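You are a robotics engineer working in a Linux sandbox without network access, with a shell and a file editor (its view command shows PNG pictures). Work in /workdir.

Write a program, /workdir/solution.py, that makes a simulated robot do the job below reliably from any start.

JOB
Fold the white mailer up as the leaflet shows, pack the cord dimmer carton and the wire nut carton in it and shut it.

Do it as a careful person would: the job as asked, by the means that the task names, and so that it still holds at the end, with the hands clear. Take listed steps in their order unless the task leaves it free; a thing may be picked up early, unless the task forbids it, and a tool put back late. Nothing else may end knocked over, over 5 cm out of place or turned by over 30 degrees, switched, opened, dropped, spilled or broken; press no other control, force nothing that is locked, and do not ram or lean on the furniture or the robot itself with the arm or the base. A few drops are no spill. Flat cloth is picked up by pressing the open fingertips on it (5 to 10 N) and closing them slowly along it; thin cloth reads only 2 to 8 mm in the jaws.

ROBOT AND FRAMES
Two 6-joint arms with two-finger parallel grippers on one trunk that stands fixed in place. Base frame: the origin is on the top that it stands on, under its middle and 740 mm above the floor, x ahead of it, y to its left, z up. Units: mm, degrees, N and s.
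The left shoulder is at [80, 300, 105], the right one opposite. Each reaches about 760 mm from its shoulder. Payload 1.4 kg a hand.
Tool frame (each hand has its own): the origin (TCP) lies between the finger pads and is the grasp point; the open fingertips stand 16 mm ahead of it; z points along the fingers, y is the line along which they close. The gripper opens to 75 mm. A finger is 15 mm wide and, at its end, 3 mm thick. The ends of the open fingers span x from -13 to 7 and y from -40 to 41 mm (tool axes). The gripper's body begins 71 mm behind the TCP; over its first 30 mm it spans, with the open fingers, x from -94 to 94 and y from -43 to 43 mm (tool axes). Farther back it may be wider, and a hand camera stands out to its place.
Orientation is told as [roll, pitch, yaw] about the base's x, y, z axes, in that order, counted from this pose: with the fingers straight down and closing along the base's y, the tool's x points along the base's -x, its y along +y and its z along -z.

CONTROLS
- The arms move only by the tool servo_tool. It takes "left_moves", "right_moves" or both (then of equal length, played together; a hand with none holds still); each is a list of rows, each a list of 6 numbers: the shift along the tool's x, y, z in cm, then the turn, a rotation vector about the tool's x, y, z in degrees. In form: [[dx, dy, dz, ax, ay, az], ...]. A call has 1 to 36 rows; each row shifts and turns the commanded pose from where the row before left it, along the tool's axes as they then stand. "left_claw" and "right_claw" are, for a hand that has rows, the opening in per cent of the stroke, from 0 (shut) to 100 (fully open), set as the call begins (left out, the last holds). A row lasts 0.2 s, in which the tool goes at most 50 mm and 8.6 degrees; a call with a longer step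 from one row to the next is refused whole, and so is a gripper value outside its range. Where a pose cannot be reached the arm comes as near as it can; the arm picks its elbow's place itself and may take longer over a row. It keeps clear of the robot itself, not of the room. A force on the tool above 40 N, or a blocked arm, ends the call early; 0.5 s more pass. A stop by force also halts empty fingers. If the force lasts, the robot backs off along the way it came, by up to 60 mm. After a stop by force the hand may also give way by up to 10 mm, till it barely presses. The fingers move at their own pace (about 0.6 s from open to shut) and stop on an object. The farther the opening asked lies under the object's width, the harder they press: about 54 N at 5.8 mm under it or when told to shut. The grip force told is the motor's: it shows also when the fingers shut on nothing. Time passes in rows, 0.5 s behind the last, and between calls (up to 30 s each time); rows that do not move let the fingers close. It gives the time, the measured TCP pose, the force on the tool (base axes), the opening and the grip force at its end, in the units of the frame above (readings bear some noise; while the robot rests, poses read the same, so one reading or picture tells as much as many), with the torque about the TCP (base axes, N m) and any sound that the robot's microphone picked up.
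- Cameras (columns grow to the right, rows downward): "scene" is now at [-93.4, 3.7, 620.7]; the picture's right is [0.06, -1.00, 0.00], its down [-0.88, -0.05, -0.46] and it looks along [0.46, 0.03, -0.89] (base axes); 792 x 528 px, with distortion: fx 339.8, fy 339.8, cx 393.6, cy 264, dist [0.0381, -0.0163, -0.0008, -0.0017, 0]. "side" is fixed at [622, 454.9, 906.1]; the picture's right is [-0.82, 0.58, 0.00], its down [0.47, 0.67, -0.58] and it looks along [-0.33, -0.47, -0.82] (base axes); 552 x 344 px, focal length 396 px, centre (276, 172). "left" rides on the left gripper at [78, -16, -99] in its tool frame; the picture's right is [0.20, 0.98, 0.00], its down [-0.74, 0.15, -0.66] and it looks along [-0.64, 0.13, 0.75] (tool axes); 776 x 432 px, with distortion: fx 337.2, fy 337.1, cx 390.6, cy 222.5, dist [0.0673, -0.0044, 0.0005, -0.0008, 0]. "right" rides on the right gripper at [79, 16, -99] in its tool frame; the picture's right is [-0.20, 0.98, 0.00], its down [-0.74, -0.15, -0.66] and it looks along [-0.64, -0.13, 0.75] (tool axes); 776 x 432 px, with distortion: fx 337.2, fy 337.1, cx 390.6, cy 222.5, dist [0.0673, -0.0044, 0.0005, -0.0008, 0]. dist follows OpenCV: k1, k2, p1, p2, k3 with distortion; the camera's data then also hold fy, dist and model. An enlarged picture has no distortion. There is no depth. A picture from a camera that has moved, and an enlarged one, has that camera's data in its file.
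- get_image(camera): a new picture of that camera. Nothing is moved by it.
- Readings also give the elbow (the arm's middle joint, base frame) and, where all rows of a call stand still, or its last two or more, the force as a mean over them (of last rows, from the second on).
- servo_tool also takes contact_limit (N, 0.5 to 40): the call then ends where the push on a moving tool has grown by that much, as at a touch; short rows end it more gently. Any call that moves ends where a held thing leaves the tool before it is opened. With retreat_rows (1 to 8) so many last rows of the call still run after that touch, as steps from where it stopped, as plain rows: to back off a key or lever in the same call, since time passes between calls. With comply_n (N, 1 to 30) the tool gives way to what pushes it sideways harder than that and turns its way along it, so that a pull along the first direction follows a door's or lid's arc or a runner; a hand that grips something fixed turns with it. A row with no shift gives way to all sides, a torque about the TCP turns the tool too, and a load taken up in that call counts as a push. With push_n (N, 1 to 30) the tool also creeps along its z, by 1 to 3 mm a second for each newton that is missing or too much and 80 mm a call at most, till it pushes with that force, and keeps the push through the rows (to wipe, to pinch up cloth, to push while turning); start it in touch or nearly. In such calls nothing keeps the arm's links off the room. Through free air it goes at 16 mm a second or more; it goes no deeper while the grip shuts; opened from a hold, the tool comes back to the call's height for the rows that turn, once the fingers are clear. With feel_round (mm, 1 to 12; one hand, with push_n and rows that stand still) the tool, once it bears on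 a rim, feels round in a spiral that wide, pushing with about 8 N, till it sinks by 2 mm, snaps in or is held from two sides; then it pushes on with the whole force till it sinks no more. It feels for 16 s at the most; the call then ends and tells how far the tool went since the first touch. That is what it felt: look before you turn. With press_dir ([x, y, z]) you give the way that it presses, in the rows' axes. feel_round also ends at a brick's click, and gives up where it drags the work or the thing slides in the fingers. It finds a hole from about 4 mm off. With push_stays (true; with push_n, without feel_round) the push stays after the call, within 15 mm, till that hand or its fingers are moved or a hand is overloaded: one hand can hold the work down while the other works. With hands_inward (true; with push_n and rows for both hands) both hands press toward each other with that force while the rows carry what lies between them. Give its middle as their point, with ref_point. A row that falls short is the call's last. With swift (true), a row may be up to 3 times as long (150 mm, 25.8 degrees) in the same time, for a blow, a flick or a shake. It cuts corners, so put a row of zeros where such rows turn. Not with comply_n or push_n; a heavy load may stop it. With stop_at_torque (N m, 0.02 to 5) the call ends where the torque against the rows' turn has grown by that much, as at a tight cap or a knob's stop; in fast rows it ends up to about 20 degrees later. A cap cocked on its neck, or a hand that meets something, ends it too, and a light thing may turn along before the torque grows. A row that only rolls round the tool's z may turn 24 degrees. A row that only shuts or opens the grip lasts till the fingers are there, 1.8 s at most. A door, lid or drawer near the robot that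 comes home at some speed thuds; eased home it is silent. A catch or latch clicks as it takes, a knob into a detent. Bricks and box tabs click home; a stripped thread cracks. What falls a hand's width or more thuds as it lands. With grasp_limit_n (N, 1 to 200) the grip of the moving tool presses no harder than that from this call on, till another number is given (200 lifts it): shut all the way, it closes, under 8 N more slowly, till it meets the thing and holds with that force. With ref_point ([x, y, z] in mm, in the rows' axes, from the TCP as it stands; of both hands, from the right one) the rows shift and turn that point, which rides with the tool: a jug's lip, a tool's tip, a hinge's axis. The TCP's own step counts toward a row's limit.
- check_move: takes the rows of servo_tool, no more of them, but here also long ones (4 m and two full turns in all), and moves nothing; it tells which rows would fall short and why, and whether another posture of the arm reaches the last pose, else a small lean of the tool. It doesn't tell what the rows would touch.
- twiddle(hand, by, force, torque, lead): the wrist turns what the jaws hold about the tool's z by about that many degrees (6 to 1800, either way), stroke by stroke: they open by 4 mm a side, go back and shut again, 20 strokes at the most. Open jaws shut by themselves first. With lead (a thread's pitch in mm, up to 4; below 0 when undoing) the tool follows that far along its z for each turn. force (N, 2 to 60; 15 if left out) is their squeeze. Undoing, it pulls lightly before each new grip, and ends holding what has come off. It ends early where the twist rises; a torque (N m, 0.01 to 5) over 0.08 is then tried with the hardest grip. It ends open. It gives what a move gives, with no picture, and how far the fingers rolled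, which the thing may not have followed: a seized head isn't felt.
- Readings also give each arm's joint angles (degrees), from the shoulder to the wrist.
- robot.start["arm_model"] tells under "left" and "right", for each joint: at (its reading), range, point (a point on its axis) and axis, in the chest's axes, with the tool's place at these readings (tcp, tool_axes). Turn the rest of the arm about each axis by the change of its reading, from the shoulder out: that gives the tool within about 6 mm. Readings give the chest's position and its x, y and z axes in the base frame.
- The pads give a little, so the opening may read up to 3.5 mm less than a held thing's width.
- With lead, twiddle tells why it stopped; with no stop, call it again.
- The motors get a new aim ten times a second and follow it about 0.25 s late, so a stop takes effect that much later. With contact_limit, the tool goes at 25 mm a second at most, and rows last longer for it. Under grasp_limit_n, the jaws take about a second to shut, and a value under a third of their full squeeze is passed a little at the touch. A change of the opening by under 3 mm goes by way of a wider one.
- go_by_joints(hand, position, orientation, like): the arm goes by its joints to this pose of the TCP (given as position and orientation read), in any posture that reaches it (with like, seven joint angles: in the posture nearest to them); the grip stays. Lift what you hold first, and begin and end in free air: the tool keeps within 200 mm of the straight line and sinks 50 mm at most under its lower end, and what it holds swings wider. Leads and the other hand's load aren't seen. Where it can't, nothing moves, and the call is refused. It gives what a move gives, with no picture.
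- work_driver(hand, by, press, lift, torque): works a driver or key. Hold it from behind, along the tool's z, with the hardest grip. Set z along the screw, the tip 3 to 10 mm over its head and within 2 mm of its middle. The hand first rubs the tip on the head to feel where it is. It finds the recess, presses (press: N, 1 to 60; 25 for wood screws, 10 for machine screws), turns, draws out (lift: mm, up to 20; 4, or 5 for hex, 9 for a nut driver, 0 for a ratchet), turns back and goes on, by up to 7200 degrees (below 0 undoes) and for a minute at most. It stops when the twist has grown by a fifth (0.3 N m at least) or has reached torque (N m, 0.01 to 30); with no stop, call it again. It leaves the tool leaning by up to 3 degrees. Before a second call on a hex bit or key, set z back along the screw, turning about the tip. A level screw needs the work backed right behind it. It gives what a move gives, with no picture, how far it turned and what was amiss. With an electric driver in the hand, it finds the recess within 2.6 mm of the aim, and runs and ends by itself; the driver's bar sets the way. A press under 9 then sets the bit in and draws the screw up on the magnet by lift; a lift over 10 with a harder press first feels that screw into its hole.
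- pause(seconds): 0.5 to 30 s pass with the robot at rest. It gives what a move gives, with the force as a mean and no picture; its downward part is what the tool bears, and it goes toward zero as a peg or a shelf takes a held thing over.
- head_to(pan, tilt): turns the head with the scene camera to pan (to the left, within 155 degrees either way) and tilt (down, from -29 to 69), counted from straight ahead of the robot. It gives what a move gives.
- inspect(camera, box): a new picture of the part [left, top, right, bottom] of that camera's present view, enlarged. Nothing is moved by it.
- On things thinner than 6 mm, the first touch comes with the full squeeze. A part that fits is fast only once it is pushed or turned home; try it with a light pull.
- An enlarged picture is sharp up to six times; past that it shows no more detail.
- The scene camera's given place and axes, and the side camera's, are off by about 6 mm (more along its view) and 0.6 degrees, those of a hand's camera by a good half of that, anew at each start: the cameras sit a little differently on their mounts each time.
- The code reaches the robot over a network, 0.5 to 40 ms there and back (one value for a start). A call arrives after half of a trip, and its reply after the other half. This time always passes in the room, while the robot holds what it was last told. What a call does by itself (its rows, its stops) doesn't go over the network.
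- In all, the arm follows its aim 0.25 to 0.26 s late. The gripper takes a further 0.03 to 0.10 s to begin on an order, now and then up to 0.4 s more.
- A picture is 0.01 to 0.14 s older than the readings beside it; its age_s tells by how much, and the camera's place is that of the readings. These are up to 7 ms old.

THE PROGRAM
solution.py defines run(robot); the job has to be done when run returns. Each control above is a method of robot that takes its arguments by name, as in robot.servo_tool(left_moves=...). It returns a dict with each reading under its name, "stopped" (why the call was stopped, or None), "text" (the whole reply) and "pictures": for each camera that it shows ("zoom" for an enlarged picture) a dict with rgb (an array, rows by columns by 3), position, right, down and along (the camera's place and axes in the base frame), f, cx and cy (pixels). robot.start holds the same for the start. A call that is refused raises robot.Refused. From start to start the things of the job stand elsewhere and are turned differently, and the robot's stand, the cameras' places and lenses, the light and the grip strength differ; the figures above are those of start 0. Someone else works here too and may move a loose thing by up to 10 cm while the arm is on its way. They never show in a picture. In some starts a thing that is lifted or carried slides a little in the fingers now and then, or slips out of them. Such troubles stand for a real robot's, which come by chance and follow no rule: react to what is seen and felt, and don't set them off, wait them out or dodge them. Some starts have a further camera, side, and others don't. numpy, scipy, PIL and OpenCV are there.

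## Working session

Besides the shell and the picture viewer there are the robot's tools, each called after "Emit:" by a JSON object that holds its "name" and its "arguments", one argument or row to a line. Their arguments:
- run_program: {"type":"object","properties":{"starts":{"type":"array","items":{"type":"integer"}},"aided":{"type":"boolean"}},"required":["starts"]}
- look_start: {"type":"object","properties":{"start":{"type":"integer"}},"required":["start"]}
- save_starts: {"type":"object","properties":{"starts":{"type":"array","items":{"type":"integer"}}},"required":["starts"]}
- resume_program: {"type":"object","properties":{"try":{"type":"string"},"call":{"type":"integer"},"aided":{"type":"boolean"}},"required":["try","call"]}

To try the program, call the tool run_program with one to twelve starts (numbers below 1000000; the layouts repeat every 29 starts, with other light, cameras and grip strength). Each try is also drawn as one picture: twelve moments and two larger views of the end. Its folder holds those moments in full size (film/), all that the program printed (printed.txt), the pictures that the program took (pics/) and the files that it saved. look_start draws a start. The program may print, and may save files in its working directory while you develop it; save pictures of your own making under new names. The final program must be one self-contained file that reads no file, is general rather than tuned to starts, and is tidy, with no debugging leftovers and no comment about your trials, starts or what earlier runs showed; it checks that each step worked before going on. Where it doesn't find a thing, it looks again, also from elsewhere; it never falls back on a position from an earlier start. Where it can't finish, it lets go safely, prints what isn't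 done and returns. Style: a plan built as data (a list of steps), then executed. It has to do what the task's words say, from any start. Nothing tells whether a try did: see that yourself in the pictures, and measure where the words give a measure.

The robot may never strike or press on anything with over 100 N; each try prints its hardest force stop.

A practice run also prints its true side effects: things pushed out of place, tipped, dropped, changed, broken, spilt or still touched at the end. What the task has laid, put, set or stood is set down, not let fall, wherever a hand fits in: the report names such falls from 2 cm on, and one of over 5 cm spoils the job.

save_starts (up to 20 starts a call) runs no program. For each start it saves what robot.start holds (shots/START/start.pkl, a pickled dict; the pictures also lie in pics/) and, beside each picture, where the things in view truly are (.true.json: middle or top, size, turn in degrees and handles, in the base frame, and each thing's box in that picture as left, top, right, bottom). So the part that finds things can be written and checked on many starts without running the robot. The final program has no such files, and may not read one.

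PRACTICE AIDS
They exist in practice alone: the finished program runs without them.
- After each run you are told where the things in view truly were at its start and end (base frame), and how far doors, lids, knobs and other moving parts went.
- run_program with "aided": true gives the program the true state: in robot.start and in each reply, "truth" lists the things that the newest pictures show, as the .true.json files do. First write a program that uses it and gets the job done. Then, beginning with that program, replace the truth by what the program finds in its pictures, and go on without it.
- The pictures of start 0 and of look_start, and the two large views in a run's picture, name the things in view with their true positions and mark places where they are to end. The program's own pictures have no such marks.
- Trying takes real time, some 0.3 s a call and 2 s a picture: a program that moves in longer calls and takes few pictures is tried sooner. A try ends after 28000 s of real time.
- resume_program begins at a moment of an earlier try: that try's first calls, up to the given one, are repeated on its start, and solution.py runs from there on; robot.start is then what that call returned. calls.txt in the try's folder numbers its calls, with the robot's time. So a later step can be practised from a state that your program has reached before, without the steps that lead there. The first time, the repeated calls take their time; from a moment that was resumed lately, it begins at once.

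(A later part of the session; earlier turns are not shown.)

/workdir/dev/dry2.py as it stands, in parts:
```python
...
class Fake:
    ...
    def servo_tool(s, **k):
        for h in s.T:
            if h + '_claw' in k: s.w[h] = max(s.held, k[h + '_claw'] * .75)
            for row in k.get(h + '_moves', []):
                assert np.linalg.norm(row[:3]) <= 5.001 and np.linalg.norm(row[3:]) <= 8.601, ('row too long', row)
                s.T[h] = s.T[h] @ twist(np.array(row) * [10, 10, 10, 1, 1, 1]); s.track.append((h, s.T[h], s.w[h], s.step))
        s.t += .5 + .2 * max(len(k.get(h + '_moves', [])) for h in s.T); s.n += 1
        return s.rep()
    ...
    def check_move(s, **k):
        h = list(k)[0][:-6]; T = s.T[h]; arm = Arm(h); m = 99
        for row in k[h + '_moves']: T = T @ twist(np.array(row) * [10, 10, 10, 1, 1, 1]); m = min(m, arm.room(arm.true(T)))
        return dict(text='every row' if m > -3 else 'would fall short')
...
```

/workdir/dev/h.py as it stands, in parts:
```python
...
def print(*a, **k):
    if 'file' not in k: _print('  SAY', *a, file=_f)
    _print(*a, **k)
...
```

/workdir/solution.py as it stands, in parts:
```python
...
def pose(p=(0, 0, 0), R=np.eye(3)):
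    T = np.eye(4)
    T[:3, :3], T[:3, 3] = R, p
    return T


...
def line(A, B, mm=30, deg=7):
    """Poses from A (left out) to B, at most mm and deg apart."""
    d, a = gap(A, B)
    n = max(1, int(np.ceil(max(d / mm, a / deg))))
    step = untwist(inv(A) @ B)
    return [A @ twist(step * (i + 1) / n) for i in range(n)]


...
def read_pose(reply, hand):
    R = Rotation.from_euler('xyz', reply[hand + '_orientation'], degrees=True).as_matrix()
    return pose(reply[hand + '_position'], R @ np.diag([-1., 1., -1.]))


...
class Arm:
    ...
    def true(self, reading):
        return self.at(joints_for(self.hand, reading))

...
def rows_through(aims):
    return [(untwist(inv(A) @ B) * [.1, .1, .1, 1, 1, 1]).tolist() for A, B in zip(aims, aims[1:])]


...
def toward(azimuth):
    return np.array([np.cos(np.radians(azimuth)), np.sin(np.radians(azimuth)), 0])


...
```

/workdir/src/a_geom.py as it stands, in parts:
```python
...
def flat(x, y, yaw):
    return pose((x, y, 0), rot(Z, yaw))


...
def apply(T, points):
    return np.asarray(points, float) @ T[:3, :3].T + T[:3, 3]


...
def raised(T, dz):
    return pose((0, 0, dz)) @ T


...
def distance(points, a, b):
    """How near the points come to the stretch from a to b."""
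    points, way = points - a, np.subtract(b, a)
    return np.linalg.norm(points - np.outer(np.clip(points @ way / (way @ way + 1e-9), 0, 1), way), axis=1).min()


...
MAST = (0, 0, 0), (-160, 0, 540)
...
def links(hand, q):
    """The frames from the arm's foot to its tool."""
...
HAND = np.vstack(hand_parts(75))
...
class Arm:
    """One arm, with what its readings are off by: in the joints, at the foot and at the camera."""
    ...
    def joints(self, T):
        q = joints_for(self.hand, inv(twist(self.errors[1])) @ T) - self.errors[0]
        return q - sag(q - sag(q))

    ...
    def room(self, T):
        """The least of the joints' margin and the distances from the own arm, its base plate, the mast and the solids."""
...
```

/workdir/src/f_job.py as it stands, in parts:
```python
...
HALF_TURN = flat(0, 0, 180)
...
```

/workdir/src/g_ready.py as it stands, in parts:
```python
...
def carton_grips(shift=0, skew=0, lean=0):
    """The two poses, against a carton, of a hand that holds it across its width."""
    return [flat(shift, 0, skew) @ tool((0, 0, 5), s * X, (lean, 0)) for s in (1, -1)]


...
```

```bash
cd /workdir && cat src/j_plan.py && cat src/b_rig.py
```

```text
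# ---------------------------------------------------------------- the plan

# `creases` tells for each crease that the step changes its expected angle and the least one that will do.
Step = namedtuple('Step', 'what action arguments creases', defaults=((), {}))
PLAN = [
    Step('find the flat mailer', find_blank),
    Step('slide the leaflet out of the way', slide_stand_away),
    Step('check the arms against the cameras', calibrate, (5,)),
    Step('survey the table', survey),
    *[Step('make room by the ' + name, clear_away, (name,)) for name in CARTONS],
    Step('draw the blank between the hands', draw_blank),
    Step('check the arms at the place of work', calibrate, (12,)),
    *[Step('bring the %s within reach' % name, bring_near, (name,)) for name in CARTONS],
    Step('break the crease of the front wall', break_front_edge, (), {'front': (5, 2)}),
    Step('raise the front wall and the back wall', raise_walls, (), {'front': (67, 50), 'back': (67, 55)}),
    Step('turn the box round', turn_box, (), {'front': (67, 50), 'back': (67, 55)}),
    Step('stand the front wall upright', stand_front_wall, (),
         {'front': (89, 83), 'left front ear': (-20, -45), 'right front ear': (-20, -45)}),
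    *[Step('fold the %s %s ear in' % (hand, wall), action, (hand,), {'%s %s ear' % (hand, wall): (87, 81)})
      for hand in SIDE for wall, action in (('back', fold_back_ear), ('front', fold_front_ear))],
    *[Step('roll the %s side wall in' % hand, roll_side, (hand,),
           {'back': (84, 78), hand + ' outer': (90, 82), hand + ' top': (91, 75), hand + ' inner': (88, 75)}) for hand in SIDE],
    *[Step('pack the ' + name, pack, (name,)) for name in CARTONS],
    Step('crease the wings of the lid', crease_wings, (), {'left wing': (60, 45), 'right wing': (60, 45)}),
    *[Step('fold the %s wing square' % hand, squeeze_wing, (hand,), {hand + ' wing': (92, 85)}) for hand in SIDE],
    Step('fold the flap', fold_flap, (), {'lid': (5, -5), 'flap': (40, 25)}),
    Step('shut the lid', shut_lid, (), {'back': (91, 80), 'lid': (91, 72), 'flap': (88, 60)}),
    Step('press the lid home', press_lid, (), {'lid': (91, 85)}),
    Step('push the box off the place of the leaflet', push_box_aside),
    Step('put the leaflet back', slide_stand_back)]
ATTEMPTS = 5


def perform(job, step):
    """Does one step and sees that it worked; after a trouble it lets go, looks again and begins it anew."""
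    expected = {crease: angle for crease, (angle, _) in step.creases.items()}
    for attempt in range(1, ATTEMPTS + 1):
        try:
            bring_back(job)
            step.action(job, *step.arguments)
            if step.creases:
                job.park()
                job.look(expected)
            for crease, (_, least) in step.creases.items():
                if job.angles[crease] < least:
                    raise Trouble('the %s stands at only %.0f degrees' % (crease, job.angles[crease]))
            return
        except (Trouble, job.robot.Refused) as trouble:
            job.withdraw()
            if attempt == ATTEMPTS:
                raise Stuck(trouble)
            print('%s: %s; trying again' % (step.what, trouble))
            job.look(expected)


def run(robot):
    job = Job(robot)
    for number, step in enumerate(PLAN):
        try:
            perform(job, step)
        except (Stuck, Trouble, robot.Refused) as trouble:
            print('Stopped: %s.\nNot done: %s.' % (trouble, '; '.join(s.what for s in PLAN[number:])))
            return
    print('The mailer is folded, packed and shut.')


# ---------------------------------------------------------------- driving the arms

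TIP = (1, 0, 16)


def rows_through(aims):
    return [(untwist(inv(A) @ B) * [.1, .1, .1, 1, 1, 1]).tolist() for A, B in zip(aims, aims[1:])]


class Rig:
    """The robot, commanded in true poses."""

    def __init__(self, robot):
        self.robot, self.reply = robot, robot.start
        self.arm = {h: Arm(h) for h in SIDE}
        self.aim = {h: read_pose(self.reply, h) for h in SIDE}
        self.clicks = 0

    def now(self, hand):
        return self.arm[hand].true(read_pose(self.reply, hand))

    def goal(self, hand):
        return self.arm[hand].true(self.aim[hand])

    def width(self, hand):
        return self.reply[hand + '_width']

    def can_follow(self, hand, path):
        """Asks the robot whether the arm would get along this path without meeting itself."""
        aims = [self.arm[hand].reading(T) for T in path[::-1 - len(path) // 36][::-1]]
        return (min(map(self.arm[hand].margin, path)) > 0.5
                and 'fall short' not in self.robot.check_move(**{hand + '_moves': rows_through([self.aim[hand]] + aims)})['text'])

    def play(self, paths, widths=None, strict=False, **options):
        """Runs one list of poses for each hand. Unless it is strict, the move goes on
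        where card leaves the fingers, and once after a stop by force."""
        rows, stops = {}, 0
        for hand, path in paths.items():
            aims = [self.aim[hand]] + [self.arm[hand].reading(self.arm[hand].within(T)) for T in path]
            rows[hand] = [T for A, B in zip(aims, aims[1:]) for T in line(A, B, 49, 8.55)]
        while any(rows.values()):
            count, call = min(36, max(len(r) for r in rows.values())), dict(options)
            for hand, aims in rows.items():
                rows[hand] = aims = aims + (aims[-1:] or [self.aim[hand]]) * (count - len(aims))
                call[hand + '_moves'] = rows_through([self.aim[hand]] + aims[:count])
                if widths and hand in widths:
                    call[hand + '_claw'] = float(np.clip(widths[hand] / 0.75, 0, 100))
            self.reply = self.robot.servo_tool(**call)
            options.pop('grasp_limit_n', None)
            stop, short = self.reply['stopped'], 'out of reach' in self.reply['text']
            if stop:
                rows = {hand: rows.get(hand, [self.aim[hand]] * count) for hand in SIDE}
            for hand, aims in rows.items():
                self.aim[hand] = read_pose(self.reply, hand) if stop or short else aims[count - 1]
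            self.clicks += 'click' in self.reply['text']
            if short:
                raise Trouble('an arm fell short of its pose')
            if not stop:
                rows = {hand: aims[count:] for hand, aims in rows.items()}
                continue
            stops += 1
            if strict or stops > (3 if 'left the tool' in stop else 1):
                raise Trouble(stop)
            row = re.search(r'row (\d+)', stop)
            k = min(int(row[1]), count) - 1 if row else count - 1
            rows = {hand: line(self.aim[hand], aims[k], 10) + aims[k + 1:] for hand, aims in rows.items()}

    def go(self, hand, *poses, width=None, mm=30, deg=7, **options):
        """Moves one hand straight through the poses."""
        path = [self.goal(hand)]
        for T in poses:
            path += line(path[-1], T, mm, deg)
        self.play({hand: path[1:]}, None if width is None else {hand: width}, **options)

    def lower(self, hand, T):
        """Goes down to T gently. A touch on the last few millimetres is as it should be."""
        try:
            self.go(hand, T, strict=True, contact_limit=20)
        except Trouble:
            if gap(self.now(hand), T)[0] > 7:
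                raise

    def grip(self, hand, width, force=200, rows=3):
        self.play({hand: [self.goal(hand)] * rows}, {hand: width}, grasp_limit_n=force)

    def go_both(self, targets, widths=None, mm=30, deg=7):
        """Moves the hands straight to their poses, at the same time."""
        self.play({h: line(self.goal(h), T, mm, deg) for h, T in targets.items()}, widths)

    def travel(self, targets, widths=None):
        """Moves the hands through free air, joint by joint."""
        self.play({h: self.arm[h].between(self.goal(h), T) for h, T in targets.items()}, widths)

    def anchor(self, hand, goal=None):
        """Tells the arm its aim (or a new goal) outright, so that no error of the steps before stays in it."""
        T = self.aim[hand] if goal is None else self.arm[hand].reading(goal)
        angles = Rotation.from_matrix(T[:3, :3] @ np.diag([-1., 1., -1.])).as_euler('xyz', degrees=True)
        self.reply = self.robot.go_by_joints(hand=hand, position=T[:3, 3].tolist(), orientation=angles.tolist(),
                                             like=np.ravel(self.reply[hand + '_joint angles']).tolist())
        self.aim[hand] = T

    def steer(self, paths, axes=(1, 1, 1), rows=4, rounds=3, most=30):
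        """Follows the paths against a load: along `axes`, what the tips trail by is added to the aim."""
        lead = {h: np.zeros(3) for h in paths}
        count = max(len(p) for p in paths.values())
        for first in range(0, count + rounds * rows, rows):
            parts = {h: p[first:first + rows] or p[-1:] for h, p in paths.items()}
            self.play({h: [pose(lead[h]) @ T for T in part] for h, part in parts.items()})
            trail = {h: (apply(part[-1], TIP) - apply(self.now(h), TIP)) * axes for h, part in parts.items()}
            worst = max(np.linalg.norm(t) for t in trail.values())
            if first + rows >= count and worst < 1.2:
                break
            for hand in paths:
                lead[hand] += trail[hand]
                lead[hand] *= min(1, most / (np.linalg.norm(lead[hand]) + 1e-9))
        return worst

    def wait(self, seconds):
        self.reply = self.robot.pause(seconds=seconds)


def tool(point, side, lean=(0, 0), at=TIP):
    """The tool pose that has its point `at` on `point`, its x toward `side`, and leans toward x and y."""
    z = -unit([np.tan(np.radians(lean[0])), np.tan(np.radians(lean[1])), 1])
    x = unit(np.asarray(side, float) - z * (z @ side))
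    R = np.column_stack([x, np.cross(z, x), z])
    return pose(np.asarray(point, float) - R @ at, R)


def toward(azimuth):
    return np.array([np.cos(np.radians(azimuth)), np.sin(np.radians(azimuth)), 0])


def leaning(azimuth, tilt, spin):
    """The axes of a tool that stands with its x toward `spin` and is then leant toward `azimuth`."""
    return rot(toward(azimuth + 90), tilt) @ np.column_stack([toward(spin), toward(spin - 90), -Z])


def placed(point, R, at=TIP):
    return pose(np.asarray(point, float) - R @ at, R)


def pointing(point, back, side):
    """The tool with its tip on `point`, its wrist toward `back` and its x toward `side`."""
    z = -unit(back)
    x = unit(np.asarray(side, float) - z * (z @ side))
    return placed(point, np.column_stack([x, np.cross(z, x), z]))


def poking(point, normal, R):
    """The shut tool with its tip against a face at `point`."""
    tip = np.array([(x, y, 16) for x in (-4, 7) for y in (-2, 2)]) @ R.T
    middle = tip.mean(0)
    return pose(point - middle + normal * ((middle - tip) @ normal).max(), R)


def backed(T, mm):
    return T @ pose((0, 0, -mm))


def sided(hand, T):
    """A pose of the left hand, or its mirror image for the right one."""
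    mirror = np.diag([1., SIDE[hand], 1, 1])
    return mirror @ T @ mirror


def level(T):
    return flat(T[0, 3], T[1, 3], yaw_of(T))


def parked(hand, swung=0):
    """A pose in which the arm leaves the work in view; it can be swung outward about its foot."""
    return sided(hand, turn((60, 300, 0), Z, swung) @ placed((270, 300, 150), leaning(180, 30, 120)))
```

```bash
cd /workdir && cat src/a_geom.py | sed -n 1,260p; ls; ls -d tries/098* 2>/dev/null || ls -d */098* 2>/dev/null
```

```text
import itertools
import re
from collections import Counter, namedtuple
from contextlib import contextmanager, suppress
from functools import cached_property

import cv2
import numpy as np
from scipy.optimize import least_squares
from scipy.spatial import ConvexHull
from scipy.spatial.distance import cdist
from scipy.spatial.transform import Rotation


class Trouble(Exception):
    """A step did not go as it should."""


class Stuck(Exception):
    """The job cannot go on."""


# ---------------------------------------------------------------- poses

X, Y, Z = np.eye(3)


def unit(v):
    v = np.asarray(v, float)
    return v / np.linalg.norm(v)


def pose(p=(0, 0, 0), R=np.eye(3)):
    T = np.eye(4)
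    T[:3, :3], T[:3, 3] = R, p
    return T


def rot(axis, degrees):
    return cv2.Rodrigues(unit(axis) * np.radians(degrees))[0]


def turn(point, axis, degrees):
    """The turn about a line."""
    R = rot(axis, degrees)
    return pose(np.asarray(point, float) - R @ point, R)


def twist(x):
    return pose(x[:3], cv2.Rodrigues(np.radians(x[3:6]))[0])


def untwist(T):
    return np.r_[T[:3, 3], np.degrees(cv2.Rodrigues(T[:3, :3])[0][:, 0])]


def flat(x, y, yaw):
    return pose((x, y, 0), rot(Z, yaw))


def yaw_of(T):
    return np.degrees(np.arctan2(T[1, 0], T[0, 0]))


def inv(T):
    return pose(-T[:3, :3].T @ T[:3, 3], T[:3, :3].T)


def apply(T, points):
    return np.asarray(points, float) @ T[:3, :3].T + T[:3, 3]


def gap(A, B):
    """Millimetres and degrees between two poses."""
    d = untwist(inv(A) @ B)
    return np.linalg.norm(d[:3]), np.linalg.norm(d[3:])


def line(A, B, mm=30, deg=7):
    """Poses from A (left out) to B, at most mm and deg apart."""
    d, a = gap(A, B)
    n = max(1, int(np.ceil(max(d / mm, a / deg))))
    step = untwist(inv(A) @ B)
    return [A @ twist(step * (i + 1) / n) for i in range(n)]


def raised(T, dz):
    return pose((0, 0, dz)) @ T


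def block(x, y, z):
    return np.array(list(itertools.product(x, y, z)), float)


def distance(points, a, b):
    """How near the points come to the stretch from a to b."""
    points, way = points - a, np.subtract(b, a)
    return np.linalg.norm(points - np.outer(np.clip(points @ way / (way @ way + 1e-9), 0, 1), way), axis=1).min()


# ---------------------------------------------------------------- arm kinematics

SIDE = {'left': 1, 'right': -1}
OTHER = {'left': 'right', 'right': 'left'}
LOW = np.array([-148, -88, 30, -88, 2, -118.])
HIGH = np.array([173, 118, 175, 88, 178, 118.])
STIFFNESS = np.array([300, 400, 300, 14, 14, 8.5]) * 1000
SAG = np.array([0, 1.3, 0, 7, 5, 0]) / 1000
MAST = (0, 0, 0), (-160, 0, 540)
PLATE = np.array([35, 100, 3])
UPPER, FORE, FORE_BEND, WRIST, HAND_Z, HAND_X = 264.0, 252.25, 13.76, 74.0, 166.3, 44.0


def joints_for(hand, T):
    """The joint angles for a tool pose; the elbow's is below its range if the pose is too far."""
    s, R = SIDE[hand], T[:3, :3]
    wrist = T[:3, 3] - HAND_Z * R[:, 2] - HAND_X * R[:, 0] - [60, 300 * s, 105]
    swing = np.arctan2(wrist[1], wrist[0])
    out = np.array([np.cos(swing), np.sin(swing), 0])
    across = np.array([-out[1], out[0], 0])
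    pitch = (np.arctan2(R[:, 2] @ out, R[2, 2]) + np.pi / 4) % (2 * np.pi) - np.pi / 4
    r, z = wrist @ out - 20 - WRIST * np.sin(pitch), wrist[2] - WRIST * np.cos(pitch)
    c = (r * r + z * z - UPPER ** 2 - FORE ** 2) / (2 * UPPER * FORE)
    bend = np.arccos(np.clip(c, -1, 1))
    shoulder = np.arctan2(r, z) - np.arctan2(FORE * np.sin(bend), UPPER + FORE * np.cos(bend))
    elbow = bend + np.radians(FORE_BEND)
    back = np.sin(pitch) * Z - np.cos(pitch) * out
    roll = np.arctan2(R[:, 1] @ back, -R[:, 0] @ back)
    tilt = np.pi / 2 + s * np.arcsin(np.clip(R[:, 2] @ across, -1, 1))
    return np.degrees([-s * swing, shoulder, elbow, pitch - shoulder - elbow, tilt, -s * roll])


def links(hand, q):
    """The frames from the arm's foot to its tool."""
    s = SIDE[hand]
    frames = [pose((60, 300 * s, 105), rot(Z, -s * q[0]))]
    for p, axis, angle in (((20, 0, 0), Y, q[1]), ((0, 0, UPPER), Y, q[2] - FORE_BEND),
                           ((0, 0, FORE), Y, q[3] + FORE_BEND), ((0, 0, WRIST), X, -s * (q[4] - 90)),
                           ((0, 0, 0), Z, -s * q[5]), ((HAND_X, 0, HAND_Z), Z, 0)):
        frames.append(frames[-1] @ pose(p, rot(axis, angle)))
    return frames


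def sag(q):
    """How far the hand's weight bends each joint beyond its reading."""
    upper, fore, pitch, tilt = np.radians([q[1], q[1] + q[2] - FORE_BEND, q[1:4].sum(), q[4] - 90])
    wrist = (WRIST + 76 * np.cos(tilt)) * np.sin(pitch)
    reach = UPPER * np.sin(upper) + FORE * np.sin(fore) + wrist
    return SAG * [0, reach, 0, wrist, 76 * np.sin(tilt) * np.cos(pitch), 0]


def read_pose(reply, hand):
    R = Rotation.from_euler('xyz', reply[hand + '_orientation'], degrees=True).as_matrix()
    return pose(reply[hand + '_position'], R @ np.diag([-1., 1., -1.]))


def hand_parts(width):
    """The fingers, the gripper's body, the wrist and the camera as convex sets of points in the tool's frame."""
    outline = (7, 16, 2), (-4, 16, 2), (7, -60, 26), (-44, -59, 26), (-96, -58, 26)
    fingers = [np.array([(x, s * (width / 2 + y), z) for x, z, thick in outline for y in (0, thick)]) for s in (1, -1)]
    camera = np.array([(x, y, z) for x, z in ((0, -105), (62, -106), (86, -84), (107, -108), (81, -130)) for y in (-30, 30)])
    return fingers + [block((-96, -44, 7), (-45, 45), (-90, -62)), block((-75, -13), (-31, 31), (-195, -90)), camera]


HAND = np.vstack(hand_parts(75))
HAND_HULLS = [ConvexHull(part).equations for part in hand_parts(75)]


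class Arm:
    """One arm, with what its readings are off by: in the joints, at the foot and at the camera."""

    def __init__(self, hand):
        self.hand, self.foot = hand, np.array([60, 300 * SIDE[hand], 0])
        self.errors = np.zeros((3, 6))
        self.solids, self.hemmed_in = [], False  # boxes in the room to keep off; whether they keep it from parking

    def joints(self, T):
        q = joints_for(self.hand, inv(twist(self.errors[1])) @ T) - self.errors[0]
        return q - sag(q - sag(q))

    def at(self, q):
        return twist(self.errors[1]) @ links(self.hand, q + sag(q) + self.errors[0])[-1]

    def margin(self, T):
        q = self.joints(T)
        return min((q - LOW).min(), (HIGH - q).min())

    def within(self, T):
        """T, or if it lies just beyond the joints' ranges, the nearest pose that does not."""
        if self.margin(T) > 0.5:
            return T
        near = self.at(least_squares(lambda q: untwist(inv(T) @ self.at(q)) * [3, 3, 3, 1, 1, 1],
                                     np.clip(self.joints(T), LOW + 1, HIGH - 1), bounds=(LOW + 0.5, HIGH - 0.5)).x)
        if np.greater(gap(T, near), (3, 8)).any():
            raise Trouble('a pose is out of the %s arm\'s reach' % self.hand)
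        return near

    def room(self, T):
        """The least of the joints' margin and the distances from the own arm, its base plate, the mast and the solids."""
        q, points = self.joints(T), apply(T, HAND)
        frames = links(self.hand, q)
        shoulder, elbow = (F[:3, 3] for F in frames[1:3])
        motor = apply(frames[3], [(-75, 0, 74)])
        plate = np.linalg.norm(np.maximum(abs(points - self.foot) - PLATE, 0), axis=1).min()
        solids = [(abs(P - middle) - half).max(1).min() - spare
                  for middle, half in self.solids for P, spare in ((points, 20), (np.vstack([motor, elbow]), 55))]
        return min((q - LOW).min(), (HIGH - q).min(), distance(points, self.foot, self.foot + 125 * Z) - 66, plate - 10,
                   distance(points, shoulder, elbow) - 45, distance(points, *MAST) - 50, distance(motor, *MAST) - 85, *solids)

    def parking(self, swung):
        return parked(self.hand, 0 if self.solids else swung)

    def between(self, A, B):
        """Poses from A (left out) to B, joint by joint."""
        a, b = self.joints(A), self.joints(B)
        for n in itertools.count(max(1, int(abs(b - a).max() / 12))):
            path = [self.at(a + (b - a) * k / n) for k in range(n + 1)]
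            if all(np.less(gap(P, Q), (42, 8)).all() for P, Q in zip(path, path[1:])):
                return path[1:]

    def along(self, A, B, bulge=0):
        """Poses from A (left out) to B that keep the hand's height and its lean, on a curve round the arm's foot."""
        path, (a, b) = self.between(A, B), (apply(T, TIP)[2] for T in (A, B))
        shares = np.linspace(0, 1, len(path) + 1)[1:]
        return [pose(unit((T[:3, 3] - self.foot) * [1, 1, 0]) * bulge * np.sin(np.pi * share))
                @ raised(T, a + (b - a) * share - apply(T, TIP)[2]) for share, T in zip(shares, path)]

    def clearance(self, path):
        """How well the hand keeps clear of the table and the robot on this path; below zero it does not."""
        low = [apply(T, HAND)[:, 2].min() for T in path]
        return min(min(low) - min(low[0] - 6, low[-1] - 6, 30), min(map(self.room, path)) + 10)

    def true(self, reading):
        return self.at(joints_for(self.hand, reading))

    def reading(self, T):
        return links(self.hand, self.joints(T))[-1]

    def loaded(self, T, force, at=(1, 0, 16)):
        """Where to aim so that the soft joints rest at T while the tool's point `at` exerts this force."""
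        q, point = self.joints(T), apply(T, at)
        slope = np.array([apply(self.at(q + 0.01 * e), at) - point for e in np.eye(6)]) / np.radians(0.01)
        return self.at(q + np.degrees(slope @ force / STIFFNESS))
__pycache__
bak
dev
mk.sh
pics
runs
shots
show.py
solution.py
src
src_ctx6
src_v1
start0
state
runs/098_start247
runs/098_start248
runs/098_start249
runs/098_start250
runs/098_start251
runs/098_start252
runs/098_start253
runs/098_start254
runs/098_start255
runs/098_start264
runs/098_start293
runs/098_start322
```

```bash
cd /workdir && cat dev/dry2.py; cat dev/ed.py; cat mk.sh; cat dev/h.py | head -80
```

```text
# kinematic dry run of the whole plan on layouts: python3 dev/dry2.py [upto] layouts...
import sys, traceback
exec(open('/workdir/dev/L.py').read())
class Fake:
    class Refused(Exception): pass
    def __init__(s, start):
        s.T = {h: read_pose(start, h) for h in SIDE}; s.w = {h: 75 for h in SIDE}; s.t = 0; s.n = 0; s.start = s.rep(); s.held = 2.2; s.track = []
    def rep(s):
        r = dict(t=s.t, stopped=None, text='click')
        for h, T in s.T.items():
            r[h + '_position'] = T[:3, 3]; r[h + '_orientation'] = Rotation.from_matrix(T[:3, :3] @ np.diag([-1., 1, -1])).as_euler('xyz', degrees=True)
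            r[h + '_width'] = s.w[h]; r[h + '_joint angles'] = [0] * 7; r[h + '_ft_force'] = np.zeros(3); r[h + '_grasp_force'] = 57
        return r
    def servo_tool(s, **k):
        for h in s.T:
            if h + '_claw' in k: s.w[h] = max(s.held, k[h + '_claw'] * .75)
            for row in k.get(h + '_moves', []):
                assert np.linalg.norm(row[:3]) <= 5.001 and np.linalg.norm(row[3:]) <= 8.601, ('row too long', row)
                s.T[h] = s.T[h] @ twist(np.array(row) * [10, 10, 10, 1, 1, 1]); s.track.append((h, s.T[h], s.w[h], s.step))
        s.t += .5 + .2 * max(len(k.get(h + '_moves', [])) for h in s.T); s.n += 1
        return s.rep()
    def pause(s, seconds): s.t += seconds; return s.rep()
    def go_by_joints(s, **k): return s.rep()
    def check_move(s, **k):
        h = list(k)[0][:-6]; T = s.T[h]; arm = Arm(h); m = 99
        for row in k[h + '_moves']: T = T @ twist(np.array(row) * [10, 10, 10, 1, 1, 1]); m = min(m, arm.room(arm.true(T)))
        return dict(text='every row' if m > -3 else 'would fall short')
    def head_to(s, **k): return s.rep()
_pk = Counter()
def packed(job, name): _pk[name] += 1; job.robot.held = 2.2; return _pk[name] % 2 == 0
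_ld = Arm.loaded
def _loaded(s, T, *a): s.last = T, _ld(s, T, *a); return s.last[1]
Arm.loaded = _loaded
class Dry(Job):
    def now(s, h):
        T = super().now(h); L = getattr(s.arm[h], 'last', None)
        return L[0] if L and gap(T, L[1])[0] < 1 else T
    def view(s, *a, **k): return None
    def look(s, expected=()): dict.update(s.angles, expected)
    def confirm(s): pass
    def close_view(s): return None
    def find_carton(s, name): s.park(0); return s.C[name]
    def map_table(s, v): pass
    def spot(s, view, name, guess, radius): s.robot.held = CARTONS[name].size[1]; s.cur = name; return guess
    def grip(s, hand, width, force=200, rows=3):
        if force == 13: s.robot.held = 68
        super().grip(hand, width, force, rows)
        if width > 50 and getattr(s, 'cur', None) and s.goal(hand)[2, 3] < 40:
            s.C[s.cur] = level(s.goal(hand) @ pose((0,0,16))); print("   put", s.cur[:4], s.C[s.cur][:2, 3].round(), round(yaw_of(s.C[s.cur]))); s.cur = None
        if force != 22: s.robot.held = 2.2
    def play(s, paths, *a, **k):
        for h, p in paths.items():
            m = [min(s.arm[h].margin(T), s.arm[h].room(T) + 8) for T in p]; i = int(np.argmin(m))
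            if m[i] < 2.5:
                fr = [f for f in traceback.extract_stack() if f.name not in ('go', 'travel', 'go_both', 'grip', 'play', 'reach', 'steer')][-1]
                print('   margin %.1f room %.0f' % (s.arm[h].margin(p[i]), s.arm[h].room(p[i])), h, i, len(p), s.arm[h].joints(p[i]).round(), fr.name, fr.lineno)
        return super().play(paths, *a, **k)
def dry(i, steps, verbose=False):
    start = pickle.load(open('/workdir/shots/%d/start.pkl' % i, 'rb')); T = truth(i); f = Fake(start); job = Dry(f)
    t = T['white mailer']; job.box = flat(*t['centre'][:2], t['yaw'] - 90)
    job.C = {n: flat(*T[n]['centre'][:2], T[n]['yaw']) for n in CARTONS}
    yy, xx = np.mgrid[:301, :301] * 5. - 750; xx += 150
    v = View(start['pictures']['scene'], start); Job.map_table(job, v)
    col = np.nonzero(job.table_top()[:, 150])[0].min(); row = np.nonzero(job.table_top()[130])[0].max()
    top = (xx <= xx[0, row]) & (yy >= yy[min(col, np.nonzero(job.table_top()[:, 120])[0].min()), 0]) & (xx > -100); job.bare |= top & ~job.seen & (np.hypot(xx - 60, abs(yy) - 300) > 150) & (yy < 400)
    print('layout', i, job.box[:2, 3], round(yaw_of(job.box)), [C[:2, 3] for C in job.C.values()])
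    for step in steps:
        if step.action in (calibrate, find_blank, slide_stand_away): continue
        f.step = step.what; t0, c0 = f.t, time.time()
        try: perform(job, step)
        except Exception as e:
            print('   FAILED', step.what, repr(e))
            if not isinstance(e, (Stuck, Trouble)): traceback.print_exc()
            break
        if verbose or time.time() - c0 > 8: print('  %-45s %4.0f s  (cpu %.1f)' % (step.what, f.t - t0, time.time() - c0))
    return f
if __name__ == '__main__':
    if sys.argv[1] == 'all':
        f = dry(int(sys.argv[2]), PLAN[:17] + [Step('x', lambda j: j.look({'left outer': 51, 'left top': 46, 'left inner': 62, 'right outer': 51, 'right top': 46, 'right inner': 62}))] + PLAN[15:] + [Step('x', lambda j: j.look({'lid': 54, 'flap': 40, 'back': 91})), PLAN[-1]], True); print(f.t, f.n); pickle.dump(f.track, open('/tmp/track.pkl', 'wb'))
    else:
        for i in sys.argv[1:]: dry(int(i), PLAN[:13] + ([Step('x', lambda j: (setattr(j, 'box', j.home), print('   edge', j.table_edge)))] + [s for s in PLAN if s.action is pack]))
def sub(f, a, b, n=1):
    s=open(f).read(); assert s.count(a)>=1, (f,a); open(f,'w').write(s.replace(a,b) if n==0 else s.replace(a,b,n))
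def cut(f, a, b, new):
    s=open(f).read(); i=s.index(a); j=s.index(b,i) if b else len(s); open(f,'w').write(s[:i]+new+s[j:])
A,B,C,D,E,F,G,H,I,J=['/workdir/src/'+n for n in 'a_geom.py b_rig.py c_card.py d_see.py e_cal.py f_job.py g_ready.py h_fold.py i_shut.py j_plan.py'.split()]
#!/bin/bash
cd /workdir; cat "$@" > solution.py; python3 -m py_compile solution.py


# ======== development harness ========
import pickle, glob, os, time, traceback
np.set_printoptions(precision=1, suppress=True, linewidth=200)
USE_TRUTH = False
STOP_AFTER = FORCE = None
os.makedirs('views', exist_ok=True)
_f = open('log.txt', 'w', buffering=1); _S = dict(n=0, step='', truth={}, K=np.eye(4), job=None)
def log(*a): print(*a, file=_f)
def short(n): return ''.join(w[:2] for w in n.split())
def tname(n): return n[13:].replace(' wall top', ' top').replace('lid wing', 'wing').replace(' wall', '').replace('tuck ', '')
def tangles(): return {tname(n): t['now'] for n, t in _S['truth'].items() if 'now' in t and n.startswith('white mailer')}
def tbox():
    t = _S['truth'].get('white mailer'); return t and flat(t['centre'][0], t['centre'][1], t['yaw'] - 90)
def tstr():
    t = _S['truth'].get('white mailer')
    if not t: return ''
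    return 'M(%d %d %d %d t%d) ' % (*t['centre'], t['yaw'] - 90, t['tilt']) + ' '.join('%s=%.0f' % (short(n), a) for n, a in tangles().items() if abs(a) > 2.5 and abs(a - _S.get('shown', {}).get(n, 0)) > 2)
class Spy:
    def __init__(s, robot): s.r, s.start, s.Refused = robot, robot.start, robot.Refused; s.note(robot.start)
    def note(s, r):
        for t in r.get('truth') or []:
            o = _S['truth'].get(t['name'])
            if o and 'size' in t and 'centre' in t and 'inside' not in t['name'] and np.linalg.norm(np.subtract(o['centre'], t['centre'])) > 12 and t['name'] != 'white mailer': log('   MOVED', t['name'], o['centre'], t['centre'], t.get('yaw'), t.get('tilt'))
            _S['truth'][t['name']] = t
    def __getattr__(s, n):
        def f(**k):
            r = getattr(s.r, n)(**k); s.note(r); _S['last'] = r
            if n in ('servo_tool', 'go_by_joints', 'pause'):
                fr = [x for x in traceback.extract_stack()[:-1] if x.name not in ('go', 'travel', 'go_both', 'grip', 'play', 'reach', 'steer', 'wait', 'both', 'pinch', 'release', '__enter__', '__exit__', 'f', 'anchor', 'park')][-1]
                _S['pend'] = (fr.name, fr.line[:38], [h for h in SIDE if h + '_moves' in k or k.get('hand') == h], n)
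                t = ' | '.join(l for l in r['text'].split('\n') if l and not l.startswith(('t:', 'left_', 'right_', 'chest', 'head', 'truth')) and 'joints allow' not in l and not l.startswith('stops so far'))[:300]
                if t: log('   TEXT', t)
            return r
        return f
def after(self):
    if 'pend' not in _S: return
    name, src, hands, n = _S.pop('pend'); o = '%6.1f %-38s' % (self.reply['t'], src if n != 'go_by_joints' else 'ANCHOR')
    for h in hands:
        B = inv(self.box); T, C = B @ self.now(h), B @ self.goal(h)
        o += ' %s %s lag%s F%.0f w%.1f' % (h[0], apply(T, TIP).round().astype(int), (apply(T, TIP) - apply(C, TIP)).round().astype(int), np.linalg.norm(self.reply[h + '_ft_force']), self.width(h))
        if h == 'left' and self.reply['left_elbow'][1] > 365: o += ' ELBOW%d' % self.reply['left_elbow'][1]
    log(o, tstr()); _S['shown'] = {**_S.get('shown', {}), **{n: a for n, a in tangles().items() if abs(a - _S.get('shown', {}).get(n, 0)) > 2}}
def wrap(cls, name):
    old = getattr(cls, name)
    def f(self, *a, **k):
        try: return old(self, *a, **k)
        finally: after(self)
    setattr(cls, name, f)
for _n in ('play', 'wait', 'anchor'): wrap(Rig, _n)
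def keep(job, view, tag, **more):
    _S['n'] += 1
    pickle.dump(dict(picture=view.lens, reply={k: v for k, v in job.reply.items() if k not in ('pictures', 'truth')}, camera=view.sight[0], pose=view.pose, truth=dict(_S['truth']), K=_S['K'], box=job.box, angles=dict(job.angles), step=_S['step'], **more), open('views/%03d_%s.pkl' % (_S['n'], tag), 'wb'))
def verdict(job, tag):
    T = tbox(); o = '  %s box(%.1f %.1f %.1f)' % (tag, *job.box[:2, 3], yaw_of(job.box))
    if T is not None:
        d = untwist(inv(_S['K'] @ T) @ job.box); A = tangles()
        o += ' err(%.1f %.1f %.1f) ' % tuple(d[[0, 1, 5]]) + ' '.join('%s=%.0f/%.0f' % (short(n), job.angles[n], a) for n, a in A.items() if abs(job.angles[n] - a) > 2.5)
    else: o += ' '.join(' %s=%.0f' % (short(n), a) for n, a in job.angles.items() if abs(a) > 2)
    log(o)
_look, _cv, _confirm, _spot = Job.look, Job.close_view, Job.confirm, Job.spot
def cv(self, *a, **k):
    v = _cv(self, *a, **k); keep(self, v, _S.get('why', 'x'), expected=_S.get('expected')); return v
def look(self, expected=(), *a, **k):
    _S['why'], _S['expected'] = 'look', dict(expected); c = time.process_time()
    if USE_TRUTH and (self.angles or expected):
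        self.view(); old = self.box, Counter(self.angles); dict.update(self.angles, expected); self.close_view(); self.angles = Counter({n: a for n, a in tangles().items() if abs(a) > 1}); self.box = _S['K'] @ tbox(); r = None
    else:
        r = _look(self, expected, *a, **k)
    if not any(self.angles.values()) and tbox() is not None: _S['K'] = self.box @ inv(tbox())
    verdict(self, 'LOOK cpu%.1f' % (time.process_time() - c)); return r
def confirm(self, *a, **k):
    _S['why'], _S['expected'] = 'confirm', None
    if USE_TRUTH:
        self.close_view()
        if np.greater(gap(_S['K'] @ tbox(), self.box), (9, 4)).any(): raise Trouble('the mailer was moved')
    else: return _confirm(self, *a, **k)
def spot(self, view, name, guess, radius):
    P = _spot(self, view, name, guess, radius); t = _S['truth'].get(name); keep(self, view, 'spot', name=name, guess=guess)
```

```bash
cd /workdir && sed -n 50,80p runs/098_start253/calls.txt | cut -c1-420; ls runs/098_start253; cat runs/098_start253/printed.txt | cut -c1-600; echo ----; grep -v check_move runs/098_start293/calls.txt | sed -n 1,200p | cut -c1-120 | awk 'NR>60' | head -70; cat runs/098_start293/printed.txt | cut -c1-400
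```

```text
50 84.8 s servo_tool
51 84.9 s check_move
52 87.1 s servo_tool
53 87.1 s get_image
54 87.2 s check_move
55 88.3 s servo_tool
56 89.7 s servo_tool
57 92.2 s servo_tool
58 92.3 s check_move
59 96.2 s servo_tool
60 97.4 s servo_tool
61 98.7 s servo_tool
62 99.4 s servo_tool
63 100.3 s servo_tool
64 100.3 s check_move
65 100.3 s check_move
66 100.3 s check_move
67 100.3 s check_move
68 101.1 s servo_tool
69 102.1 s servo_tool
calls.txt
film
film.png
pics
printed.txt
solution.py
Stopped: it found no way there; nothing moved.
Not done: make room by the wire nut carton; draw the blank between the hands; check the arms at the place of work; bring the cord dimmer carton within reach; bring the wire nut carton within reach; break the crease of the front wall; raise the front wall and the back wall; turn the box round; stand the front wall upright; fold the left back ear in; fold the left front ear in; fold the right back ear in; fold the right front ear in; roll the left side wall in; roll the right side wall in; pack the cord dimmer carton; pack the wire nut carton; crease the wings of the lid; fold the left wing squa
----
61 87.1 s inspect
62 88.9 s get_image
63 90.8 s servo_tool
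64 90.8 s get_image
65 90.9 s get_image
66 91.1 s get_image
67 105.5 s servo_tool
69 108.6 s servo_tool
70 108.7 s get_image
71 109.9 s servo_tool
74 111.0 s servo_tool
75 111.0 s get_image
76 112.2 s servo_tool
78 113.7 s servo_tool
79 113.7 s get_image
81 115.0 s servo_tool
82 116.4 s servo_tool
83 118.9 s servo_tool
451 143.1 s servo_tool
453 144.7 s servo_tool
454 148.3 s servo_tool
455 148.3 s inspect
456 149.3 s get_image
457 163.9 s servo_tool
459 167.9 s servo_tool
460 167.9 s get_image
462 169.2 s servo_tool
463 170.6 s servo_tool
464 173.1 s servo_tool
828 197.1 s servo_tool
830 198.6 s servo_tool
831 202.2 s servo_tool
832 202.2 s inspect
833 203.1 s get_image
834 217.5 s servo_tool
836 221.4 s servo_tool
837 221.4 s get_image
839 222.6 s servo_tool
840 224.1 s servo_tool
841 226.6 s servo_tool
1204 250.2 s servo_tool
1206 251.7 s servo_tool
1207 255.3 s servo_tool
1208 255.3 s inspect
1209 256.2 s get_image
1210 270.6 s servo_tool
1212 274.4 s servo_tool
1213 274.4 s get_image
1215 275.7 s servo_tool
1216 277.1 s servo_tool
1217 279.6 s servo_tool
1583 303.1 s servo_tool
1585 304.6 s servo_tool
1586 308.2 s servo_tool
1587 308.2 s inspect
1588 309.1 s get_image
1589 323.3 s servo_tool
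1592 327.2 s servo_tool
1593 327.9 s go_by_joints
1594 327.9 s get_image
1596 329.2 s servo_tool
1597 330.6 s servo_tool
1598 333.1 s servo_tool
1963 356.7 s servo_tool
1965 358.3 s servo_tool
1966 361.9 s servo_tool
make room by the wire nut carton: there is no free place for the wire nut carton; trying again
make room by the wire nut carton: there is no free place for the wire nut carton; trying again
make room by the wire nut carton: there is no free place for the wire nut carton; trying again
make room by the wire nut carton: there is no free place for the wire nut carton; trying again
Stopped: there is no free place for the wire nut carton.
Not done: make room by the wire nut carton; draw the blank between the hands; check the arms at the place of work; bring the cord dimmer carton within reach; bring the wire nut carton within reach; break the crease of the front wall; raise the front wall and the back wall; turn the box round; stand the front wall upright; fold the left back ear in; fold the left front ear in; fold the right back e
```

```bash
cd /workdir && cat src/g_stand.py; cat dev/L.py; cat dev/dry5.py
```

```text
# ---------------------------------------------------------------- the leaflet's stand
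# Its frame lies under the middle of its foot, x along its face and away from the robot. Its back is to the wall.
# Poses are given for a stand on the left; `sided` mirrors them for one on the right.

STAND = np.array([210, 96.5, 133])
SLOPE = rot(X, -27) @ Z
FOOT = block((-STAND[0], STAND[0]), (-STAND[1], STAND[1]), [0])
EDGE_GRIPS = [pointing((along, 12 - STAND[1], 0) + 262 * SLOPE, SLOPE - lean * X, -SLOPE)
              for along, lean in ((-60, 0.55), (-110, 0.8), (-165, 1.3))]
BEYOND_THE_WORK = 580


def on_face(along, up):
    return np.array([(u, -STAND[1], 0) + v * SLOPE for u in along for v in up])


def spot_stand(job, view, hand, place, radius):
    """The pose of the stand near `place`, if the picture shows it there."""
    def mean(image, points, places):
        points = np.einsum('nij,mj->nmi', places[:, :3], np.insert(points, 3, 1, axis=1)) * [1, SIDE[hand], 1]
        return sample(image, view.project(points)).mean(1)

    white = (2 * view.card() - 1) * view.free
    for points, _ in card_faces(job.angles):
        cv2.fillConvexPoly(white, view.project(apply(job.box, points)).astype('i4'), 0)
    for step, count in ((20, radius // 20), (8, 3), (3, 3)):
        along, up = np.linspace(step - 210, 210 - step, 13), np.linspace(step, 297 - step, 9)
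        rim, around = (np.vstack([on_face(along, (-d, 297 + d)), on_face((-210 - d, 210 + d), up)]) for d in (-step, step))
        shifts = step * np.arange(-count, count + 1)
        places = np.array([flat(x, y, 0) @ place @ flat(0, 0, yaw * step / 4)
                           for x, y, yaw in itertools.product(shifts, shifts, range(-5, 6))])
        inside = mean(white, on_face(along, up), places)
        best = np.argmax(inside + mean(white, rim, places) - mean(white, around, places))
        place = places[best]
    on_table = mean(view.bare(), block(along, [-STAND[1] - 20], [0]), place[None])[0]
    return place if inside[best] > 0.3 and on_table > 0.5 else None


def slide_stand(job, goal, tolerance):
    """Pinches the stand's top edge and slides the stand to `goal`, stroke by stroke. The hand stays above it."""
    def has_room(T):
        return min(arm.room(T), arm.room(backed(T, 80))) > 4 and arm.joints(backed(T, 80))[0] < 9

    hand = job.stand.hand
    arm = job.arm[hand]
    for _ in range(7):
        place = spot_stand(job, job.view(), hand, job.stand.place, 120)
        if place is None:
            raise Trouble('the leaflet is not seen')
        job.stand = job.stand._replace(place=place)
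        if np.less(gap(place, goal), (tolerance, 8)).all():
            return
        path = [place] + line(place, goal, 15, 2)
        strokes = [list(itertools.takewhile(has_room, (sided(hand, K @ grip) for K in path))) for grip in EDGE_GRIPS]
        stroke = max(strokes, key=len)
        if len(stroke) < 2:
            break
        above, arm.hemmed_in = backed(stroke[0], 80), True
        job.travel({hand: pose((0, job.goal(hand)[1, 3] - above[1, 3], 0)) @ above}, {hand: 75})
        job.go(hand, above, stroke[0], mm=20)
        try:
            job.grip(hand, 0)
            if job.width(hand) > 0.5:
                job.play({hand: stroke}, strict=True)
        finally:
            job.stand = job.stand._replace(place=level(sided(hand, job.now(hand) @ inv(stroke[0])) @ place))
            job.grip(hand, 75)
            job.go(hand, backed(job.goal(hand), 80), mm=20)
    raise Trouble('the leaflet cannot be slid to its place')


def slide_stand_away(job):
    """If the leaflet stands before an arm, slides it away along the wall behind it, which the arm then keeps off."""
    view = job.view()
    for hand, arm in job.arm.items():
        place = None if job.stand else spot_stand(job, view, hand, flat(420, 240, 0), 200)
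        if place is not None:
            job.stand, job.aside = Stand(hand, place, place), flat(0, -SIDE[hand] * 30, 0)
            job.map_table(view)
            wall = MAP_STEP * np.nonzero(job.table_top()[::SIDE[hand]].any(1))[0].max() - MAP_SPAN
            arm.solids, arm.hemmed_in = [((0, SIDE[hand] * (wall + 500), 0), (2000, 500, 2000))], True
    if job.stand:
        hand, back = job.stand.hand, apply(job.stand.own_place, FOOT)[:, 1].max() - 20
        slide_stand(job, flat(BEYOND_THE_WORK + STAND[0], back - STAND[1], 0), 35)
        job.arm[hand].solids.append((sided(hand, job.stand.place)[:3, 3] + STAND[2] * Z, STAND))
        job.arm[hand].hemmed_in = False


def push_box_aside(job):
    """Pushes the shut box off the place where the leaflet stood."""
    if not job.stand:
        return
    hand, front = job.stand.hand, apply(job.stand.own_place, FOOT)[:, 1].min()
    for _ in range(3):
        overlap = sided(hand, job.box)[1, 3] + 92 - front
        if overlap < -20:
            return
        beside, touch, pushed = (job.on(hand, poking((0, y, 25), Y, leaning(90, 35, 180))) for y in (112, 92, 52 - overlap))
        job.reach({hand: raised(beside, 65)}, {hand: 0})
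        job.confirm()
        job.go(hand, beside)
        job.go(hand, touch, pushed, backed(pushed, 70), mm=10)
        job.box = pushed @ inv(touch) @ job.box
        job.park()
        job.look()
    raise Trouble('the box is in the way of the leaflet')


def slide_stand_back(job):
    if job.stand:
        del job.arm[job.stand.hand].solids[1:]
        slide_stand(job, job.stand.own_place, 20)
import pickle,json,glob,time,os
for f in sorted(glob.glob('/workdir/src/[a-j]_*.py')): exec(open(f).read())
np.set_printoptions(precision=2,suppress=True,linewidth=200)
def stack(M,ang): return np.array([M@F for F in folded(ang).values()])
def overlay(view,box,angles,sc=1,camera=None):
    camera=view.pose if camera is None else camera; frames=placed_panels(box,angles)
    im=view.rgb[...,::-1].astype('u1').copy(); im[view.free<.5]//=2
    im=cv2.resize(im,None,fx=sc,fy=sc)
    panel,points,out=open_rims(apply(inv(box),camera[:3,3]),angles); uv=view.project(each(frames[panel],points),camera)
    for p in uv: cv2.circle(im,tuple(((p+.5)*sc*16-8).astype(int)),16,(0,0,255),-1,shift=4)
    return im
def montage(ims,n):
    H=max(i.shape[0] for i in ims);W=max(i.shape[1] for i in ims)
    ims=[np.pad(i,((0,H-i.shape[0]),(0,W-i.shape[1]),(0,0))) for i in ims]
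    while len(ims)%n: ims.append(ims[0]*0)
    cv2.imwrite('/workdir/pics/t.png',np.vstack([np.hstack(ims[k:k+n]) for k in range(0,len(ims),n)]))
def truth(i):
    T={}
    for c in ('scene','side','left','right'):
        try:
            for t in json.load(open('/workdir/shots/%d/pics/000_%s.true.json'%(i,c)))['things']: T[t['name']]=t
        except Exception: pass
    return T
import sys; sys.argv=['x']; exec(open('/workdir/dev/dry2.py').read().split("if __name__")[0])
DY=float(os.environ.get('DY',-30))
def setup(j):
    j.stand=Stand('left',flat(431,191,13),flat(795,205,0)); j.aside=flat(0,DY,0)
    j.arm['left'].solids=[((0,940,0),(2000,500,2000)),((795,205,133),STAND)]
    d=pickle.load(open(sorted(glob.glob('/workdir/runs/092_start32/views/*_stand.pkl'))[5],'rb'))
    Job.map_table(j,View(d['picture'],d['reply']))
    j.bare0=j.bare.copy()
    j.robot.T['left']=parked('left'); j.aim['left']=parked('left')
_pp=press_points
def press_points(job,path):
    h=_pp(job,path); print('   press',path[-1][:2,3].round(),round(yaw_of(path[-1])),h and {k:(T[:2,3].round(),round(yaw_of(T))) for k,T in h.items()}); return h
_do=draw_out
def draw_out(job,hand,name,place):
    P=_do(job,hand,name,place); print('   drawn',P[:2,3].round()); job.C[name]=P; return P
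_sv=survey
def survey(job):
    job.bare[(150-345//5):,(600+150)//5:(600+620)//5]|=job.table_top()[(150-345//5):,(600+150)//5:(600+620)//5]>0; _sv(job)
names=[s.what for s in PLAN]; k=names.index('pack the cord dimmer carton'); e=names.index('shut the lid')
f=dry(3,[Step('setup',setup)]+PLAN[2:k+2+4]+[Step('x', lambda j: j.look({'lid': 5, 'flap': 40, 'back': 91}))]+PLAN[e:e+3],True)
pickle.dump(f.track, open('/tmp/track3.pkl', 'wb'))
P={}
for h,T,w,step in f.track:
    if h=='left':
        fr=links(h,joints_for(h,T)); P.setdefault(step,[]).append((fr[2][1,3],apply(fr[3],[(-75,0,74)])[0,1],apply(T,np.vstack(hand_parts(w)))[:,1].max()))
for k,v in P.items():
    m=np.max(v,0)
    if m[0]>365 or m[1]>365 or m[2]>408: print('%-42s elbow %d motor %d hand %d'%(k,*m))
```

```bash
cd /workdir && cat > /tmp/a.py <<'E'
exec(open('/workdir/dev/L.py').read())
arm=Arm('right')
for K in (np.eye(4),HALF_TURN):
  for g in carton_grips():
    T=flat(-30,-170,-120)@K@g
    for z in (0,16,35,55,90):
        P=raised(T,z); q=arm.joints(P); fr=links('right',q); pts=apply(P,HAND)
        print(z,q.round(),'room %.0f'%arm.room(P),'mastH %.0f'%distance(pts,*MAST),'motor %.0f'%distance(apply(fr[3],[(-75,0,74)]),*MAST),'upper %.0f'%distance(pts,fr[1][:3,3],fr[2][:3,3]),'foot %.0f'%distance(pts,arm.foot,arm.foot+125*Z), 'wrist',fr[3][:3,3].round(),'elbow',fr[2][:3,3].round())
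    print()
  break
E
python3 /tmp/a.py; ls runs/098_start253/pics | tail -5; ls runs/098_start253/film
```

```text
0 [112. -16. 142.  53.  90.  52.] room -20 mastH 56 motor 65 upper 84 foot 101 wrist [  -7. -132.  262.] elbow [  79. -348.  359.]
16 [112. -17. 139.  58.  90.  52.] room -19 mastH 55 motor 66 upper 81 foot 101 wrist [  -7. -132.  278.] elbow [  82. -354.  357.]
35 [112. -19. 136.  63.  90.  52.] room -16 mastH 54 motor 69 upper 81 foot 101 wrist [  -7. -132.  297.] elbow [  84. -360.  355.]
55 [112. -20. 132.  68.  90.  52.] room -14 mastH 54 motor 71 upper 86 foot 101 wrist [  -7. -132.  317.] elbow [  85. -363.  354.]
90 [112. -20. 124.  76.  90.  52.] room -8 mastH 56 motor 77 upper 98 foot 111 wrist [  -7. -132.  352.] elbow [  86. -366.  353.]

0 [141. -26. 148.  57.  90. -99.] room 14 mastH 72 motor 170 upper 68 foot 83 wrist [ -52. -209.  262.] elbow [ 134. -359.  343.]
16 [141. -27. 145.  62.  90. -99.] room 17 mastH 74 motor 169 upper 63 foot 83 wrist [ -52. -209.  278.] elbow [ 138. -363.  340.]
35 [141. -28. 141.  67.  90. -99.] room 17 mastH 77 motor 168 upper 64 foot 83 wrist [ -52. -209.  297.] elbow [ 141. -366.  338.]
55 [141. -29. 137.  72.  90. -99.] room 16 mastH 80 motor 166 upper 70 foot 83 wrist [ -52. -209.  317.] elbow [ 143. -368.  336.]
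90 [141. -29. 129.  80.  90. -99.] room 8 mastH 87 motor 164 upper 86 foot 94 wrist [ -52. -209.  352.] elbow [ 144. -368.  336.]

054_left.png
057_scene.json
057_scene.png
062_right.json
062_right.png
00_0s.png
01_3s.png
02_12s.png
03_23s.png
04_41s.png
05_59s.png
06_61s.png
07_63s.png
08_73s.png
09_85s.png
10_92s.png
11_102s.png
```

```bash
cd /workdir && cat src/[a-h]_*.py > /tmp/base.py && cat /tmp/base.py > solution.py && cat >> solution.py <<'E'

def run(robot):
    r = robot.start
    print(r['text'][:1500])
    hand = 'right' if r['right_position'][2] < 60 else 'left'
    arm = Arm(hand); T0 = read_pose(r, hand)
    def chk(tag, path):
        t = robot.check_move(**{hand + '_moves': rows_through([T0] + path[::-1 - len(path) // 36][::-1])})['text']
        print(tag, 'room %.0f' % min(arm.room(arm.true(P)) for P in path), '|', t[:420].replace('\n', ' / '))
    for z in (4, 8, 16, 30, 55, 90):
        chk('up %d' % z, line(T0, raised(T0, z), 8))
    if hand == 'right':
        for az in range(0, 360, 45):
            chk('az %d' % az, line(T0, pose(40 * toward(az) + 30 * Z) @ T0, 8))
        r = robot.servo_tool(right_moves=rows_through([T0] + line(T0, raised(T0, 55), 30)))
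        print(r['text'])
    else:
        L = raised(T0, 16)
        for x, y in ((150, -116), (200, -100), (200, 0), (150, 0), (150, 100), (200, 100), (60, 130)):
            G = pose((x - L[0, 3], y - L[1, 3], 0)) @ L
            chk('to %d %d' % (x, y), [L] + line(L, G, 15))
E
python3 -m py_compile solution.py
```

```text
(no output)
```

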